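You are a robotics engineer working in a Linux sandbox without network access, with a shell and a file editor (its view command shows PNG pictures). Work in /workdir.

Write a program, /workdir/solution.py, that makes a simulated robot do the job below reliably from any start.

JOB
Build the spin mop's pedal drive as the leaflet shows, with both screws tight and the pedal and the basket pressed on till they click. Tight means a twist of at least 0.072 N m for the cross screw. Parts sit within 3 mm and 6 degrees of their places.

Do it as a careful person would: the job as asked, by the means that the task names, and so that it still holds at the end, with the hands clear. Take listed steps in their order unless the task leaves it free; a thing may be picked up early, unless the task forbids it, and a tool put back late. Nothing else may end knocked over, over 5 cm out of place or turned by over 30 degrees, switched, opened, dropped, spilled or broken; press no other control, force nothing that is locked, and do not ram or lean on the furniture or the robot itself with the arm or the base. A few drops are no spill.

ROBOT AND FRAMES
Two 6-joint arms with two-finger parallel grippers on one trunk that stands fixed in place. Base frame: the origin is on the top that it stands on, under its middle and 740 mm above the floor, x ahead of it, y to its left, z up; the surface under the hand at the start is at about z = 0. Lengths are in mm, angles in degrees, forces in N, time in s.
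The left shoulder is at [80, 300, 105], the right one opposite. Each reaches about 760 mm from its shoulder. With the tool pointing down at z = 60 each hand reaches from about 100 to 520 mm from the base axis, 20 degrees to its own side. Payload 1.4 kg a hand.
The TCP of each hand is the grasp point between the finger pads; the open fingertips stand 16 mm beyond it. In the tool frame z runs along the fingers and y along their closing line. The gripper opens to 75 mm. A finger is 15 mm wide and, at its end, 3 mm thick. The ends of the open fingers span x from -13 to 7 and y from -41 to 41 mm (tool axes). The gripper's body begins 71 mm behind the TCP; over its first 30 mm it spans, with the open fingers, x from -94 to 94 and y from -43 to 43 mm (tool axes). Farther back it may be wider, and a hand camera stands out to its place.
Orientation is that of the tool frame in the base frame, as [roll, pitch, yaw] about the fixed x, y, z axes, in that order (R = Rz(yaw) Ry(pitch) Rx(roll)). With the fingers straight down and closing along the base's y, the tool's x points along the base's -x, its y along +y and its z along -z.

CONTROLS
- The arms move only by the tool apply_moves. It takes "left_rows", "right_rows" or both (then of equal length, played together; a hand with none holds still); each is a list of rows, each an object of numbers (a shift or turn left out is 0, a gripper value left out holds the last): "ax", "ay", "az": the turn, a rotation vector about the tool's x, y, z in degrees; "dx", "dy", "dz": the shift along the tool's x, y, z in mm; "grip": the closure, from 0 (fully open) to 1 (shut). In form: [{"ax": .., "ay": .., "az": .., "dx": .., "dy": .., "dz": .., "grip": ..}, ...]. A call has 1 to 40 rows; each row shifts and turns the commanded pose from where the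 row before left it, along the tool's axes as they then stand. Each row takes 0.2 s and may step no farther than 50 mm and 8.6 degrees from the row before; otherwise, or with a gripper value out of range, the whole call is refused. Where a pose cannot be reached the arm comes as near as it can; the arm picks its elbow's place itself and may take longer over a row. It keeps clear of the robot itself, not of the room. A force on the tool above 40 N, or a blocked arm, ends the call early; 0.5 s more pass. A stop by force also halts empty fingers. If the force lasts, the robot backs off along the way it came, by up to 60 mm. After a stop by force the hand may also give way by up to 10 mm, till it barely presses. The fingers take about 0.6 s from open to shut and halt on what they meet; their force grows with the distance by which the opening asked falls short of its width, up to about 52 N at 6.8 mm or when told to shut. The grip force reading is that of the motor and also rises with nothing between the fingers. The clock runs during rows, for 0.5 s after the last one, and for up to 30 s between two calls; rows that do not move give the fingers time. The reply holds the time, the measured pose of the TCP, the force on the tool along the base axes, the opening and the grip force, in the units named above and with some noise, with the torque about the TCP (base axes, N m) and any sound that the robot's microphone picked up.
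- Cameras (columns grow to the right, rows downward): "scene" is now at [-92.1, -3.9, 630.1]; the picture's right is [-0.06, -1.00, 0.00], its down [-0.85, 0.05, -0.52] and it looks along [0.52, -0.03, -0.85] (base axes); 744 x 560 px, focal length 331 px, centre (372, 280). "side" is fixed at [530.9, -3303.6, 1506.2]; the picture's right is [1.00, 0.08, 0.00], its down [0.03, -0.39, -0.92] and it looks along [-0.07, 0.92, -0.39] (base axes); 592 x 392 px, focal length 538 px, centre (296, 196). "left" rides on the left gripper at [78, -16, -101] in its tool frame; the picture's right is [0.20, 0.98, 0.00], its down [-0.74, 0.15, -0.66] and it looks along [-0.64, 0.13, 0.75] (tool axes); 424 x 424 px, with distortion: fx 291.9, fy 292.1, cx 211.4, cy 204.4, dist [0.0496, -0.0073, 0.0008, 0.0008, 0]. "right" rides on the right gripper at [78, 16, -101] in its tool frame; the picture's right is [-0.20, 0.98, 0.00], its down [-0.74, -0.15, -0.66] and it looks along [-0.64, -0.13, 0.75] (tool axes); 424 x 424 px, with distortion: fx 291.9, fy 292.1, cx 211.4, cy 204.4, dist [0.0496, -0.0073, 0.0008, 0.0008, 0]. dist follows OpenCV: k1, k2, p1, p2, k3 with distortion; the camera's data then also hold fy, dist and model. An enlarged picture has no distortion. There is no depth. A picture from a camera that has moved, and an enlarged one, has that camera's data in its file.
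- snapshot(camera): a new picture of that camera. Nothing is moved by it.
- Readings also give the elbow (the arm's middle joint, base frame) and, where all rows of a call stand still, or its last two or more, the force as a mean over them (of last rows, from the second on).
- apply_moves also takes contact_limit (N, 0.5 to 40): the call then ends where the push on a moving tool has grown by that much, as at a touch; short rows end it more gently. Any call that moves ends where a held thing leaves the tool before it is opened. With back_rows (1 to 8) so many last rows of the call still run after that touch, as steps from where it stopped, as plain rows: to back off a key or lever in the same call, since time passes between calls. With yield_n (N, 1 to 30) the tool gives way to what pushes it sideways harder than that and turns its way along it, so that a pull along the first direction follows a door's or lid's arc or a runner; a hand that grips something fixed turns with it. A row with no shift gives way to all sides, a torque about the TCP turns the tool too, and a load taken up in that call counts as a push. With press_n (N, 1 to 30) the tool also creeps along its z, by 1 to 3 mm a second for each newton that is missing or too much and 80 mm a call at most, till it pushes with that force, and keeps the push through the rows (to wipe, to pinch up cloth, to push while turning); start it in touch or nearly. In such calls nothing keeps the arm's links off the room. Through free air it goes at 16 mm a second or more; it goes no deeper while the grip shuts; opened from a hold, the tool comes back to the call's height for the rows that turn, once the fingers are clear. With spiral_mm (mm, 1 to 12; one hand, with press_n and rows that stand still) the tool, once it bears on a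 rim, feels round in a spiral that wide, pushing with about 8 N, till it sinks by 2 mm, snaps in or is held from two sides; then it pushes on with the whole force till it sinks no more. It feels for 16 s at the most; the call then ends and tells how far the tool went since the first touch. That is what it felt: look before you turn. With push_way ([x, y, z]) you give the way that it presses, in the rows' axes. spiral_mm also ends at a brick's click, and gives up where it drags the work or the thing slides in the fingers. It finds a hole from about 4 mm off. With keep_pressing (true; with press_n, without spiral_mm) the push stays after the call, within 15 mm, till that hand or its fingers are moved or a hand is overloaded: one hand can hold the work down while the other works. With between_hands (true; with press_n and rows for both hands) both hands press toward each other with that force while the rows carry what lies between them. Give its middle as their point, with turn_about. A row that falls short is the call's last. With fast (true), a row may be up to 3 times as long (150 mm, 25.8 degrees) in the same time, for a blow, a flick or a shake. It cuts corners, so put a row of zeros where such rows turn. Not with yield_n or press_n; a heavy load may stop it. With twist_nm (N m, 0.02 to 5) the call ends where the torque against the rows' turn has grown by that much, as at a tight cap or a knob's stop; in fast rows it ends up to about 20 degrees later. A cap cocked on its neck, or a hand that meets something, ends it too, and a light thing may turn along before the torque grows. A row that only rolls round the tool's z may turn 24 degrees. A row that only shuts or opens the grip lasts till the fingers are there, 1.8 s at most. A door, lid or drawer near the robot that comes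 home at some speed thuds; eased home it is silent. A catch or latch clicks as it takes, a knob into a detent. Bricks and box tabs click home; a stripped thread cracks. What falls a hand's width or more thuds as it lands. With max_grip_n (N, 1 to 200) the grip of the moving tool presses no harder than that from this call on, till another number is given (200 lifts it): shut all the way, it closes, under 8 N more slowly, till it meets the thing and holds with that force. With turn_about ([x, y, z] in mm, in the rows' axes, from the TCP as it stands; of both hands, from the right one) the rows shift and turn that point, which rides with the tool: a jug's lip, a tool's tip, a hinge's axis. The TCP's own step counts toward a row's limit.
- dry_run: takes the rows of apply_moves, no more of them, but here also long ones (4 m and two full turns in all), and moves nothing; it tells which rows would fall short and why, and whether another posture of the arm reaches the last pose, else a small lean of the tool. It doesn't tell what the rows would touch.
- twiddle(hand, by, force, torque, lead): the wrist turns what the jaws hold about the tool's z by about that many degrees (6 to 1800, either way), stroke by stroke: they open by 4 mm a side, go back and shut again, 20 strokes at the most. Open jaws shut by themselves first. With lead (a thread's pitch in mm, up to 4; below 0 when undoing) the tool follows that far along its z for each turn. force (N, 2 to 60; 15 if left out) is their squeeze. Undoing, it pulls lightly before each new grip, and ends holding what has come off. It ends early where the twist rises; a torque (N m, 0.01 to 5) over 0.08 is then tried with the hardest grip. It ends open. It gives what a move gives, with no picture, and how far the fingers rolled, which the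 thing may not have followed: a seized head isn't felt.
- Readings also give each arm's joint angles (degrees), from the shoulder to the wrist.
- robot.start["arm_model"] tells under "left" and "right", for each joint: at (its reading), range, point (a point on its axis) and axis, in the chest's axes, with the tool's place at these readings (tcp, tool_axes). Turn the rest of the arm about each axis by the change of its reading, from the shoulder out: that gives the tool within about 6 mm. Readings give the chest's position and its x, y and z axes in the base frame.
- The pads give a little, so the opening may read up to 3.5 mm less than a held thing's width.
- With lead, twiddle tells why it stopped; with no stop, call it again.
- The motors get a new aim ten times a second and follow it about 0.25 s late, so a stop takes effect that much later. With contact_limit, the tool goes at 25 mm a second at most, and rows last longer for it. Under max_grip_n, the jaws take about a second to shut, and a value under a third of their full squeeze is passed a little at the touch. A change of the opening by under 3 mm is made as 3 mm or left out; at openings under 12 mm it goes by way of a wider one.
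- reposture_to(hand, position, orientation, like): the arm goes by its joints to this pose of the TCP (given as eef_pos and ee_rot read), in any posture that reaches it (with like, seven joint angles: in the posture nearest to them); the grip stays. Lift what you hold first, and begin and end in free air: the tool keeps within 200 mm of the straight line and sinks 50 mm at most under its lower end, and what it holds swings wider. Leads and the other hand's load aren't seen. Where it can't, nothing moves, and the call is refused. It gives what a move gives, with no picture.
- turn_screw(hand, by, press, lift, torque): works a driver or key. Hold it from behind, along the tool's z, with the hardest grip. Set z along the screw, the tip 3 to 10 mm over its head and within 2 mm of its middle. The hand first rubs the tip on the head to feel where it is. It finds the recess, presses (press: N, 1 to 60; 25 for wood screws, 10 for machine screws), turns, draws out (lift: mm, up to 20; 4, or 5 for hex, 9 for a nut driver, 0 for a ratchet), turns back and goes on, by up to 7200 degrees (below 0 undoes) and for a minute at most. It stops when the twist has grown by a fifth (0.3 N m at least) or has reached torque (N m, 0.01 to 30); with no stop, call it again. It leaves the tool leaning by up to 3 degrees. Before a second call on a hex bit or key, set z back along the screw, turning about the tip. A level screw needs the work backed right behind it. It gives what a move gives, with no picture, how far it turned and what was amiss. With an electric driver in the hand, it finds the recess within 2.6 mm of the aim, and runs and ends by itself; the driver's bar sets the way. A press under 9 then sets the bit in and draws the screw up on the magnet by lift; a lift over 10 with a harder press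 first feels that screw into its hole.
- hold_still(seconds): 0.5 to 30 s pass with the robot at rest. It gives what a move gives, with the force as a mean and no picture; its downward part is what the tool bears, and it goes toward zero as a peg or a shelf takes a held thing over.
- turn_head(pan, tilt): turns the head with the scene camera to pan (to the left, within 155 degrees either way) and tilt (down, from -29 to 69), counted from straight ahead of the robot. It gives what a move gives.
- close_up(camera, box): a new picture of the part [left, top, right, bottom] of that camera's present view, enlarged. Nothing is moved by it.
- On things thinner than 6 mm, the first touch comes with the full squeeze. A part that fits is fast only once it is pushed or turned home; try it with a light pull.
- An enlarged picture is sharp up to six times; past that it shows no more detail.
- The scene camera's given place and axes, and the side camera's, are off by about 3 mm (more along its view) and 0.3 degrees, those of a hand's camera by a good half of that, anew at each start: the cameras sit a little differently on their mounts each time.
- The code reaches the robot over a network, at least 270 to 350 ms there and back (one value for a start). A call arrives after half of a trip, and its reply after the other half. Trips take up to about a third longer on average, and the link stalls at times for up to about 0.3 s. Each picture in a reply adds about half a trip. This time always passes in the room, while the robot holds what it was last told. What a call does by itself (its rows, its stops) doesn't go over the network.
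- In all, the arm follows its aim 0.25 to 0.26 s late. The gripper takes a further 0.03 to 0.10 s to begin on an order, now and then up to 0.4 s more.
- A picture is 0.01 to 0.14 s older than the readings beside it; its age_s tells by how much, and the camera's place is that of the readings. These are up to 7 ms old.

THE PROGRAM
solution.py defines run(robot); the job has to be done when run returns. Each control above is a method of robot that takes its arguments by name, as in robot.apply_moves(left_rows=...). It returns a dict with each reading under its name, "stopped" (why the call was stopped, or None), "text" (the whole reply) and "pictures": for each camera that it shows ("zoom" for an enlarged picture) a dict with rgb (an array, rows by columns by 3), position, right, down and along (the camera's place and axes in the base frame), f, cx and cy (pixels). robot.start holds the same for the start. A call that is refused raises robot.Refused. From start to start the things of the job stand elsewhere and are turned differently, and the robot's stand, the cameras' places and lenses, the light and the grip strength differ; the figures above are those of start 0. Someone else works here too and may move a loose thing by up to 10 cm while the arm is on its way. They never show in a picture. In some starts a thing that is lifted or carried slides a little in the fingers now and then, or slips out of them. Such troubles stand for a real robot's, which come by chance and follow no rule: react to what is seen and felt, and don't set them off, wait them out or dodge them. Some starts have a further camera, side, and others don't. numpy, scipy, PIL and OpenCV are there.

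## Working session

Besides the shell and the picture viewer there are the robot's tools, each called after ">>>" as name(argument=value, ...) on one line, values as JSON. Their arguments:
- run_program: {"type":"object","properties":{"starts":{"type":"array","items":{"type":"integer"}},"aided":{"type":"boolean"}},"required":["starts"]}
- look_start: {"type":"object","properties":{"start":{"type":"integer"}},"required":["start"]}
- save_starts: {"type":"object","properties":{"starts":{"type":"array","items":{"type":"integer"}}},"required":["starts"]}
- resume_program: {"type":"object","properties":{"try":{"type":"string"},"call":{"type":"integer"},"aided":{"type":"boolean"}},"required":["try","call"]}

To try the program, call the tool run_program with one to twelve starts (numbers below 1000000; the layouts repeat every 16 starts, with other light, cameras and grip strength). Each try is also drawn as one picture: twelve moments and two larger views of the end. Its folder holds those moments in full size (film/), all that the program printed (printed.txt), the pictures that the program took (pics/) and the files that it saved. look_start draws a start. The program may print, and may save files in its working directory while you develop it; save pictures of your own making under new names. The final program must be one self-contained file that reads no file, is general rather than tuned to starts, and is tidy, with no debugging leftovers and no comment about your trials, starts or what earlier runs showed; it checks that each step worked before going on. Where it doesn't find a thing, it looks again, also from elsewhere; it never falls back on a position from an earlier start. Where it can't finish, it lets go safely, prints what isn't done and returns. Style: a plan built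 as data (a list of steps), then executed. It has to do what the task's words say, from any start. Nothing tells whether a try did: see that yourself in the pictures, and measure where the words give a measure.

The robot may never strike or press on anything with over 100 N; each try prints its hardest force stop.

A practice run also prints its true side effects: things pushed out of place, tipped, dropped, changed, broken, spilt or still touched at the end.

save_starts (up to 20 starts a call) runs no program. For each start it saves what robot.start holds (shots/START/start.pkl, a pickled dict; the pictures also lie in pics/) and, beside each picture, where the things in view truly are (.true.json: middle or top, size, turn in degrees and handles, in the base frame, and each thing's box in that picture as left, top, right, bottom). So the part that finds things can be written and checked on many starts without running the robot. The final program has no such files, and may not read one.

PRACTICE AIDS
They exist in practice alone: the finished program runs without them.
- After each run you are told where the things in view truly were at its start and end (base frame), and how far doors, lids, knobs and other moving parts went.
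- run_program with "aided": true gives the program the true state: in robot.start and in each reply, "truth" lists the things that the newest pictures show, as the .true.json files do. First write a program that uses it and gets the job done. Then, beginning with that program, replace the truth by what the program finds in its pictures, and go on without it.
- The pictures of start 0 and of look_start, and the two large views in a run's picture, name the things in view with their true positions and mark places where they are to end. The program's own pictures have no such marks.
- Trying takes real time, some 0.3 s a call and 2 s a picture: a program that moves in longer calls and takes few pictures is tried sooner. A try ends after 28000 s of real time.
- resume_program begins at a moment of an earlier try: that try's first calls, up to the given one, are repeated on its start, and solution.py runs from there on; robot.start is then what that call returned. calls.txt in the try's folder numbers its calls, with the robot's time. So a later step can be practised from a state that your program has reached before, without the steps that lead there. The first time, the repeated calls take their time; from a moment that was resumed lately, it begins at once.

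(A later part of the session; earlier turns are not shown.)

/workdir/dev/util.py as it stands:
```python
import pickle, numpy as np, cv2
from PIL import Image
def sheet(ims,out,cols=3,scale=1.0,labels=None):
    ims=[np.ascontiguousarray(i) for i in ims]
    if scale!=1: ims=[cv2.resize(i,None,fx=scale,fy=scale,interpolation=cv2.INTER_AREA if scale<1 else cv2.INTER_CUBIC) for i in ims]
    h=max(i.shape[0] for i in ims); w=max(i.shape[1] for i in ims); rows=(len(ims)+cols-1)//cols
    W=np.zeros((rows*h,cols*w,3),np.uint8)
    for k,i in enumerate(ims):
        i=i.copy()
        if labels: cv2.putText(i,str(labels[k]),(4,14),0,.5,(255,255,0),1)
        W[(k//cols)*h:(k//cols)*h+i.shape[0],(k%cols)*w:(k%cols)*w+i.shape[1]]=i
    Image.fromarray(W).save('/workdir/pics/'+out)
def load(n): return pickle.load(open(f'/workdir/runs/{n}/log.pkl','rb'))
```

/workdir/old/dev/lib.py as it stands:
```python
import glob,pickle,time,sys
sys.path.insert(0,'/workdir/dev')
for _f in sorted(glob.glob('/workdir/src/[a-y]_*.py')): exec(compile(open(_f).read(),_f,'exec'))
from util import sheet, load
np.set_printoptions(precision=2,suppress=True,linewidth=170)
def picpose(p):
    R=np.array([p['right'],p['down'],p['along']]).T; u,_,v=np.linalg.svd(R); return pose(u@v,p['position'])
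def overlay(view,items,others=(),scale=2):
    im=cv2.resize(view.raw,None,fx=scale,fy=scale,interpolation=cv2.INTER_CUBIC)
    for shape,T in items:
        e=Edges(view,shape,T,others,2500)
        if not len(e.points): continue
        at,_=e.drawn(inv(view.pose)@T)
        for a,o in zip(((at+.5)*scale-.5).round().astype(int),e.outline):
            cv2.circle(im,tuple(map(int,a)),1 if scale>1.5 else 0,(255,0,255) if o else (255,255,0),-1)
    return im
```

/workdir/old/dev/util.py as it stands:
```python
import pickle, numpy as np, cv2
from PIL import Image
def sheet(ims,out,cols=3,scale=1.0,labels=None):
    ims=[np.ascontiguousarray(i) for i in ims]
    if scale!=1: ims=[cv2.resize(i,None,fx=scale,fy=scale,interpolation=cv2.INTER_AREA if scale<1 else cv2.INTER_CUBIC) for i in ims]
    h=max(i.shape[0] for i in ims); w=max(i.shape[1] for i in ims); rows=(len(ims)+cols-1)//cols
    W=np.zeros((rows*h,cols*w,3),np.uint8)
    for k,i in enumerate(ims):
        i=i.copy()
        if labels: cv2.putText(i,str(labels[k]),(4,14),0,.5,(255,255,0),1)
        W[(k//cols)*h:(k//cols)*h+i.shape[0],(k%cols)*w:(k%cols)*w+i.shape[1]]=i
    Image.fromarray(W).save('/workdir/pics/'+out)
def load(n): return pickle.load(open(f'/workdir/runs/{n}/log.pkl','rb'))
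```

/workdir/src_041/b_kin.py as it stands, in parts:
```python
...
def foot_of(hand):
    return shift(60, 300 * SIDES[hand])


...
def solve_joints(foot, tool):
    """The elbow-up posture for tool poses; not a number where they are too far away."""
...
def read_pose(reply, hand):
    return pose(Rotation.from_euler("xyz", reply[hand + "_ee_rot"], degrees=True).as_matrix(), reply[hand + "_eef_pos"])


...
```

```bash
cd /workdir/dev; cat > t42.py <<'EOF'
from lib import *
L=load('042_start24'); h='left'
for n,name,k,r in L['calls']:
    if 503<=n<=517 and 'aim' in k: h=k['hand']; print(n,r[h+'_joint angles'],r[h+'_eef_pos'],r[h+'_ee_rot'],r[h+'_elbow'],degrees(k['q']).round(2))
o='right' if h=='left' else 'left'
R=[r for n,name,k,r in L['calls'] if 450<n<680]
for key in ('_joint angles','_eef_pos','_ee_rot','_elbow'): A=np.array([r[o+key] for r in R]); A=(A-A[0]+180)%360-180; print(key,A.std(0).round(3).tolist())
print(degrees(np.array([solve_joints(foot_of(o),read_pose(r,o)) for r in R])).std(0).round(3).tolist())
print([ (n,v['cam']) for n,v in L['reads'].items() if 975<=n<=977])
print(R[5]['text'])
EOF
python t42.py
```

```text
503 [24.8, 26.3, 0.0, 84.4, 70.4, 87.5, 106.2] [398.3, 89.7, 73.2] [178.3, -2.1, -98.5] [184.0, 242.9, 342.0] [-24.74  26.28  -5.69 -19.55  -2.49 106.18]
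505 [24.7, 26.3, 0.0, 84.4, 70.0, 87.5, 106.1] [399.7, 89.3, 72.8] [178.7, -2.2, -98.5] [184.0, 242.9, 342.0] [-24.71  26.23  -5.51 -20.09  -2.48 106.17]
506 [24.7, 26.3, 0.0, 84.5, 70.0, 87.5, 106.2] [399.4, 89.4, 72.4] [178.5, -2.2, -98.5] [184.0, 242.9, 342.0] [-24.69  26.35  -5.59 -19.93  -2.53 106.14]
507 [24.7, 26.3, 0.0, 84.7, 69.7, 87.4, 106.2] [399.8, 89.2, 71.7] [178.6, -2.3, -98.5] [184.0, 242.9, 342.0] [-24.66  26.36  -5.42 -20.23  -2.6  106.12]
508 [24.6, 26.6, 0.0, 84.7, 69.5, 87.5, 106.2] [400.6, 89.5, 70.0] [178.6, -2.2, -98.4] [186.0, 242.0, 341.0] [-24.62  26.55  -5.33 -20.48  -2.5  106.18]
509 [24.7, 27.5, 0.0, 84.6, 69.5, 87.5, 106.2] [400.3, 89.4, 64.3] [177.8, -1.9, -98.4] [189.2, 241.2, 339.0] [-24.68  27.48  -5.45 -20.46  -2.44 106.21]
510 [24.6, 28.6, 0.0, 84.6, 69.7, 87.5, 106.2] [398.8, 90.6, 57.0] [176.5, -1.6, -98.3] [193.0, 239.0, 337.0] [-24.58  28.57  -5.39 -20.26  -2.51 106.16]
511 [24.6, 28.6, 0.0, 84.6, 69.5, 87.5, 106.2] [399.6, 90.2, 56.8] [176.7, -1.6, -98.3] [193.0, 239.0, 337.0] [-24.61  28.59  -5.39 -20.48  -2.46 106.2 ]
512 [24.6, 28.6, 0.0, 84.7, 69.4, 87.5, 106.1] [399.9, 90.2, 56.0] [176.7, -1.6, -98.3] [193.0, 239.0, 337.0] [-24.59  28.68  -5.35 -20.61  -2.46 106.18]
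513 [24.6, 28.7, 0.0, 84.7, 69.3, 87.5, 106.2] [399.7, 89.8, 55.9] [176.7, -1.6, -98.4] [193.0, 239.0, 337.0] [-24.65  28.7   -5.36 -20.62  -2.46 106.15]
514 [24.7, 28.8, 0.0, 84.5, 69.6, 87.5, 106.2] [399.5, 89.7, 55.7] [176.5, -1.5, -98.4] [194.0, 238.9, 336.0] [-24.69  28.89  -5.6  -20.35  -2.42 106.19]
515 [24.6, 28.8, 0.0, 84.5, 69.5, 87.6, 106.2] [399.8, 89.8, 55.7] [176.6, -1.6, -98.4] [194.0, 238.9, 336.0] [-24.63  28.82  -5.49 -20.52  -2.48 106.12]
516 [24.6, 28.8, 0.0, 84.5, 69.7, 87.5, 106.2] [399.7, 90.1, 56.4] [176.5, -1.6, -98.3] [194.0, 238.9, 336.0] [-24.59  28.82  -5.64 -20.27  -2.51 106.18]
517 [24.6, 28.7, 0.0, 84.5, 69.5, 87.5, 106.2] [400.2, 89.8, 56.4] [176.7, -1.7, -98.3] [194.1, 239.0, 336.9] [-24.58  28.75  -5.51 -20.54  -2.55 106.17]
_joint angles [0.069, 0.0, 0.0, 0.047, 0.0, 0.0, 0.0]
_eef_pos [0.132, 0.361, 0.094]
_ee_rot [0.047, 0.028, 0.095]
_elbow [0.0, 0.0, 0.0]
[0.162, 0.034, 0.023, 0.033, 0.087, 0.056]
[(975, {'position': array([373. , 351.5, 219.3]), 'right': array([ 0.97, -0.12,  0.22]), 'down': array([-0.24, -0.2 ,  0.95]), 'along': array([-0.07, -0.97, -0.22]), 'f': 635.6, 'cx': 230.8, 'cy': 379.3, 'age_s': 0.076, 'n': 975}), (977, {'position': array([372.9, 351.5, 219.3]), 'right': array([ 0.97, -0.12,  0.22]), 'down': array([-0.24, -0.2 ,  0.95]), 'along': array([-0.07, -0.97, -0.22]), 'f': 635.4, 'cx': 230.6, 'cy': 379.4, 'age_s': 0.088, 'n': 977})]
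t: 895.1
left_eef_pos: [400.3, 92.1, 61.9]
left_ee_rot: [177.6, 2.6, 45.1]
left_contact_force: [1.0, -0.8, -1.3]
left_wrist_torque: [0.0, 0.0, 0.03]
left_width: 20.0
left_grip_force: 0.0
left_joint angles: [36.5, 25.4, 0.0, 87.4, 65.2, 87.1, -98.3]
left_elbow: [167.0, 221.1, 344.1]
right_eef_pos: [261.6, -300.3, 201.4]
right_ee_rot: [-179.9, 35.7, 179.7]
right_contact_force: [0.1, 1.4, -2.1]
right_wrist_torque: [0.0, -0.05, 0.05]
right_width: 12.8
right_grip_force: 0.1
right_joint angles: [0.0, -35.6, 0.0, 115.4, 64.5, 90.3, 0.3]
right_elbow: [-74.1, -299.9, 319.9]
left joints allow a turn about the tool's z of: [10.0, -220.0]
chest position: [-0.0, -0.0, 105.1]
chest axes: [[1.0, 0.0, 0.0], [0.0, 1.0, 0.0], [0.0, 0.0, 1.0]]
head pan, tilt: [-0.4, 60.1]
```

```bash
cd /workdir && ls && wc -l src/*.py && ls dev && free -m && nproc
```

```text
dev
k0.py
mont.py
old
pics
runs
shots
solution.py
src
src_041
start0
   113 src/a_base.py
    58 src/b_kin.py
   126 src/c_shape.py
   216 src/d_parts.py
   281 src/e_see.py
    94 src/f_body.py
   103 src/g_model.py
   209 src/h_arm.py
   294 src/i_bench.py
   153 src/j_move.py
   123 src/k_hand.py
   163 src/l_hand.py
   261 src/m_job.py
   210 src/n_screw.py
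    79 src/o_work.py
    32 src/y_plan.py
    11 src/z_run.py
  2526 total
ba.py
bp.py
build.py
c.py
cal.pkl
cal.py
d1.txt
d2.txt
dry.py
e1.py
e2.py
e3.py
e4.py
e5.py
e6.py
fr.py
geo.py
hook.py
kc.py
kc2.py
kin0.py
lg.sh
lib.py
m1.py
m10.py
m11.py
m12.py
m13.py
m14.py
m15.py
m2.py
m3.py
m4.py
m5.py
m6.py
m7.py
m8.py
m9.py
parts.pkl
parts.py
parts2.pkl
parts2.py
parts3.pkl
parts3.py
plan.py
poses.pkl
poses2.pkl
rt.py
s1.py
s2.py
s3.py
s4.py
s5.py
s6.py
s7.py
s8.py
simtest.py
sub.py
t1.py
t10.py
t11.py
t12.py
t13.py
t14.py
t15.py
t16.py
t17.py
t18.py
t19.py
t2.py
t20.py
t22.py
t23.py
t24.py
t25.py
t26.py
t3.py
t30.py
t31.py
t32.py
t33.py
t34.py
t35.py
t36.py
t37.py
t4.py
t40.py
t41.py
t42.py
t5.py
t6.py
t7.py
t8.py
t9.py
tr.py
util.py
v.py
               total        used        free      shared  buff/cache   available
Mem:            3984         341        3542          13         324        3643
Swap:              0           0           0
2
```

```bash
cd /workdir && cat src/a_base.py src/b_kin.py src/c_shape.py
```

```text
"""Builds the spin mop's pedal drive with two arms, a head camera and two hand cameras.

Things are found by fitting their edges in the pictures. The same fits calibrate the arms as the work goes on.
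Lengths are in mm and angles in radians, unless a name or a comment says otherwise.
"""
from contextlib import suppress
from dataclasses import dataclass, field, replace
from functools import cached_property
from itertools import count, islice, product

import cv2
import numpy as np
from numpy import cos, degrees, pi, radians, sin
from numpy.linalg import norm
from scipy.ndimage import gaussian_filter1d
from scipy.spatial.transform import Rotation


class Trouble(Exception):
    """Something did not work out; the text says what."""


# ---------------------------------------------------------------- poses

X, Y, UP = np.eye(3)


def turn(axis, angle):
    """Rotation matrices about x, y or z (0, 1, 2), for one angle or an array of them."""
    R = np.zeros(np.shape(angle) + (3, 3))
    i, j = (axis + 1) % 3, (axis + 2) % 3
    R[..., axis, axis] = 1
    R[..., i, i] = R[..., j, j] = cos(angle)
    R[..., j, i], R[..., i, j] = sin(angle), -sin(angle)
    return R


def pose(rot=np.eye(3), at=(0, 0, 0)):
    T = np.zeros(np.broadcast_shapes(np.shape(rot)[:-2], np.shape(at)[:-1]) + (4, 4))
    T[..., :3, :3], T[..., :3, 3], T[..., 3, 3] = rot, at, 1
    return T


def shift(x=0.0, y=0.0, z=0.0):
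    return pose(at=np.stack(np.broadcast_arrays(x, y, z), -1))


def spin(angle, axis=2):
    return pose(turn(axis, angle))


def flat(x, y, yaw):
    return shift(x, y) @ spin(yaw)


def raised(T, height):
    return shift(z=height) @ T


def inv(T):
    back = T[..., :3, :3].swapaxes(-1, -2)
    return pose(back, -(back @ T[..., :3, 3:])[..., 0])


def carry(T, points):
    points = np.asarray(points, float)
    return points @ T[..., :3, :3].swapaxes(-1, -2) + (T[..., None, :3, 3] if points.ndim > 1 else T[..., :3, 3])


def unit(v):
    return v / (norm(v, axis=-1, keepdims=True) + 1e-12)


def wrap(angle, period=2 * pi):
    return (angle + period / 2) % period - period / 2


def yaw_of(T):
    return np.arctan2(T[..., 1, 0] - T[..., 0, 1], T[..., 0, 0] + T[..., 1, 1])


def lean_of(T):
    return np.arccos(np.clip(T[..., 2, 2], -1, 1))


def levelled(T):
    return flat(T[0, 3], T[1, 3], yaw_of(T))


def from_twist(x):
    """The pose for a shift x[:3] and a rotation vector x[3:]."""
    return pose(cv2.Rodrigues(np.array(x[3:6], float))[0], x[:3])


def to_twist(T):
    return np.concatenate([T[..., :3, 3], Rotation.from_matrix(T[..., :3, :3]).as_rotvec()], -1)


def blend(A, B, share):
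    return A @ from_twist(to_twist(inv(A) @ B) * share)


def adjoint(T):
    """Turns a twist in the frame T into the same twist in the frame that T is given in."""
    R = T[:3, :3]
    return np.block([[R, np.cross(T[:3, 3], R.T).T], [np.zeros((3, 3)), R]])


def doubt(shifts, turns):
    """Standard deviations of a twist, from mm and degrees."""
    return np.r_[np.broadcast_to(shifts, 3), radians(np.broadcast_to(turns, 3))]


# ---------------------------------------------------------------- the arms' kinematics
# Joints: base yaw, shoulder, elbow, wrist pitch, wrist swing, roll. All zero: upper arm up, forearm level, tool down.

SIDES = {"left": 1, "right": -1}
DOWN = np.diag([-1.0, 1.0, -1.0])
UPPER_ARM, FOREARM, WRIST_DROP = 264.0, np.array([245.0, 0.0, 60.0]), 74.0
WRIST_TO_TCP = np.array([-44.0, 0.0, -166.3])
LINKS = np.array([[0, 0, 105], [20, 0, 0], [0, 0, UPPER_ARM], FOREARM, [0, 0, -WRIST_DROP], [0, 0, 0]])
AXES = (2, 1, 1, 1, 0, 2)
LOWEST, HIGHEST = radians([-148, -88, -88, -178, -88, -118]), radians([148, 118, 85, -2, 88, 118])


def foot_of(hand):
    return shift(60, 300 * SIDES[hand])


def chain(foot, q):
    """The frames of the six joints and of the tool, for one posture or an array of them."""
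    frames = [foot]
    for j in range(6):
        frames.append(frames[-1] @ pose(turn(AXES[j], q[..., j]), LINKS[j]))
    return frames[1:] + [frames[-1] @ pose(DOWN, WRIST_TO_TCP)]


def solve_joints(foot, tool):
    """The elbow-up posture for tool poses; not a number where they are too far away."""
    local = inv(foot) @ tool
    R = local[..., :3, :3] @ DOWN
    wrist = local[..., :3, 3] - R @ WRIST_TO_TCP - LINKS[0]
    yaw = np.arctan2(wrist[..., 1], wrist[..., 0])
    M = turn(2, -yaw) @ R
    pitch = np.arctan2(M[..., 0, 2], M[..., 2, 2])
    out = np.hypot(wrist[..., 0], wrist[..., 1]) - LINKS[1, 0] + WRIST_DROP * sin(pitch)
    up = wrist[..., 2] + WRIST_DROP * cos(pitch)
    span = np.hypot(out, up)
    with np.errstate(invalid="ignore"):
        shoulder = np.arctan2(out, up) - np.arccos((UPPER_ARM ** 2 + span ** 2 - FOREARM @ FOREARM) / (2 * UPPER_ARM * span))
    elbow = wrap(np.arctan2(out - UPPER_ARM * sin(shoulder), up - UPPER_ARM * cos(shoulder))
                 - np.arctan2(FOREARM[0], FOREARM[2]) - shoulder)
    return np.stack([yaw, shoulder, elbow, pitch - shoulder - elbow, -np.arcsin(M[..., 1, 2].clip(-1, 1)),
                     np.arctan2(M[..., 1, 0], M[..., 1, 1])], -1)


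def leeway(q):
    """How far postures stay from the joints' ends and from a stretched elbow; below zero where they cannot be had."""
    margins = np.concatenate([q - LOWEST, HIGHEST - q, q[..., 2:3] + radians(66)], -1)
    return np.nan_to_num(margins.min(-1), nan=-1.0)


def read_pose(reply, hand):
    return pose(Rotation.from_euler("xyz", reply[hand + "_ee_rot"], degrees=True).as_matrix(), reply[hand + "_eef_pos"])


def picture_pose(picture):
    u, _, v = np.linalg.svd(np.array([picture["right"], picture["down"], picture["along"]], float).T)
    return pose(u @ v, picture["position"])


# ---------------------------------------------------------------- shapes and their edges

SHARP, SMOOTH, OPENING, WIRE = range(4)


class Solid:
    """A convex prism or frustum between two counter-clockwise outlines."""

    def __init__(self, low, high, z0, z1, sides=SHARP, rims=SHARP, edged=True, frame=np.eye(4)):
        n = len(low)
        a, b = carry(frame, np.c_[low, np.full(n, z0)]), carry(frame, np.c_[high, np.full(n, z1)])
        nxt, up = (np.arange(n) + 1) % n, frame[:3, 2]
        faces = unit(np.cross(a[nxt] - a + b[nxt] - b, b - a))
        self.corners = np.r_[a, b]
        self.normals = np.r_[faces, [up, -up]]
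        self.offsets = (self.normals @ self.corners.T).max(1)
        self.centre = self.corners.mean(0)
        self.radius = norm(self.corners - self.centre, axis=1).max()
        self.edges = []
        for i in range(n if edged else 0):
            self.edges += [(a[i], a[nxt[i]], faces[i], -up, rims), (b[i], b[nxt[i]], faces[i], up, rims),
                           (a[i], b[i], faces[i - 1], faces[i], sides)]

    def contains(self, points):
        return (points @ self.normals.T < self.offsets).all(1)

    def hides(self, points, ways):
        """Whether the ray from each point along its way meets the solid."""
        gap, rate = self.offsets - points @ self.normals.T, ways @ self.normals.T
        t = gap / np.where(np.abs(rate) < 1e-9, 1e-9, rate)
        return np.where(rate <= -1e-9, t, 0).max(1) < np.where(rate > -1e-9, t, np.inf).min(1) - 0.02


def rect(x0, x1, y0, y1):
    return np.array([[x0, y0], [x1, y0], [x1, y1], [x0, y1]], float)


def square(half):
    return rect(-half, half, -half, half)


def bevelled(half_x, half_y, bevel):
    x, y = half_x - bevel, half_y - bevel
    half = np.array([[x, -half_y], [half_x, -y], [half_x, y], [x, half_y]])
    return np.r_[half, -half]


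def ring(x, y, r, n=24):
    a = np.arange(n) * 2 * pi / n
    return np.c_[x + r * cos(a), y + r * sin(a)]


def box(x0, x1, y0, y1, z0, z1, **options):
    return Solid(rect(x0, x1, y0, y1), rect(x0, x1, y0, y1), z0, z1, **options)


def cone(x, y, r0, r1, z0, z1, n=24, **options):
    return Solid(ring(x, y, r0, n), ring(x, y, r1, n), z0, z1, SMOOTH, **options)


def tooth(root, tip, widths=(2.1, 1.8, 0.7)):
    """The outline of a tooth along +x, from its half widths at the root, the middle and the tip."""
    xs = [root - 0.6, (root + tip) / 2, tip]
    return np.array([[x, -w] for x, w in zip(xs, widths)] + [[x, w] for x, w in zip(xs[::-1], widths[::-1])])


def gear(teeth, z0, z1, phase=0.0):
    """A spur gear of module 2.5 with a tooth at the angle 'phase'."""
    root, tip = 1.25 * teeth - 2.85, 1.25 * teeth + 2.35
    outline = tooth(root, tip)
    return [cone(0, 0, root, root, z0, z1, 48)] + [
        Solid(outline, outline, z0, z1, frame=spin(phase + 2 * pi * k / teeth)) for k in range(teeth)]


def hole(x, y, z, r, n=24):
    """The edges of a round opening in a top face."""
    p = np.c_[ring(x, y, r, n), np.full(n, z)]
    return [(p[i - 1], p[i], unit([x, y, z] - (p[i - 1] + p[i]) / 2), UP, OPENING) for i in range(n)]


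def wire(path, radius):
    """The two outlines of a round wire along a path."""
    return [(a, b, side * radius * UP, UP, WIRE) for a, b in zip(path, path[1:]) for side in (1, -1)]


class Shape:
    """A thing as a union of convex solids, with points spread along its edges; 'grain' is their spacing,
    and 'flaw' how far the solids may be from the real thing."""

    def __init__(self, solids, colour, grain, lines=(), flaw=None):
        self.solids, self.colour, self.grain, self.lines = solids, colour, grain, list(lines)
        self.flaw = flaw or (0.1 if colour else 0.3)
        self.corners = np.concatenate([s.corners for s in solids] + [line[:2] for line in lines])
        self.centre = (self.corners.min(0) + self.corners.max(0)) / 2
        self.radius = norm(self.corners - self.centre, axis=1).max()
        self.centres, self.radii = np.reshape([s.centre for s in solids], (-1, 3)), np.array([s.radius for s in solids])

    def spread(self, edges):
        rows = []
        for a, b, n1, n2, kind in edges:
            n = max(1, round(norm(b - a) / self.grain))
            rows.append(np.c_[a + np.outer((np.arange(n) + 0.5) / n, b - a), np.tile(np.r_[unit(b - a), n1, n2, kind], (n, 1))])
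        return np.concatenate(rows + [np.zeros((0, 13))])

    @cached_property
    def marks(self):
        """Of each edge point: its place, its tangent, the normals of its two faces and its kind."""
        rows = self.spread([edge for solid in self.solids for edge in solid.edges])
        n1, n2 = rows[:, 6:9], rows[:, 9:12]
        buried = np.zeros(len(rows), bool)
        for way, solid in product((n1 - 0.5 * n2, n2 - 0.5 * n1, n1 + n2), self.solids):
            buried |= solid.contains(rows[:, :3] + 0.05 * way)
        rows = np.r_[rows[~buried], self.spread(self.lines)]
        return rows[:, :3], rows[:, 3:6], rows[:, 6:9], rows[:, 9:12], rows[:, 12]

    def hides(self, points, ways):
        hidden = np.zeros(len(points), bool)
        along = ways @ self.centres.T - (points * ways).sum(1)[:, None]
        apart = (points ** 2).sum(1)[:, None] - 2 * points @ self.centres.T + (self.centres ** 2).sum(1)
        near = (apart - along ** 2 < self.radii ** 2) & (along > -self.radii)
        for k in np.flatnonzero(near.any(0)):
            rays = np.flatnonzero(near[:, k] & ~hidden)
            hidden[rays] = self.solids[k].hides(points[rays], ways[rays])
        return hidden
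```

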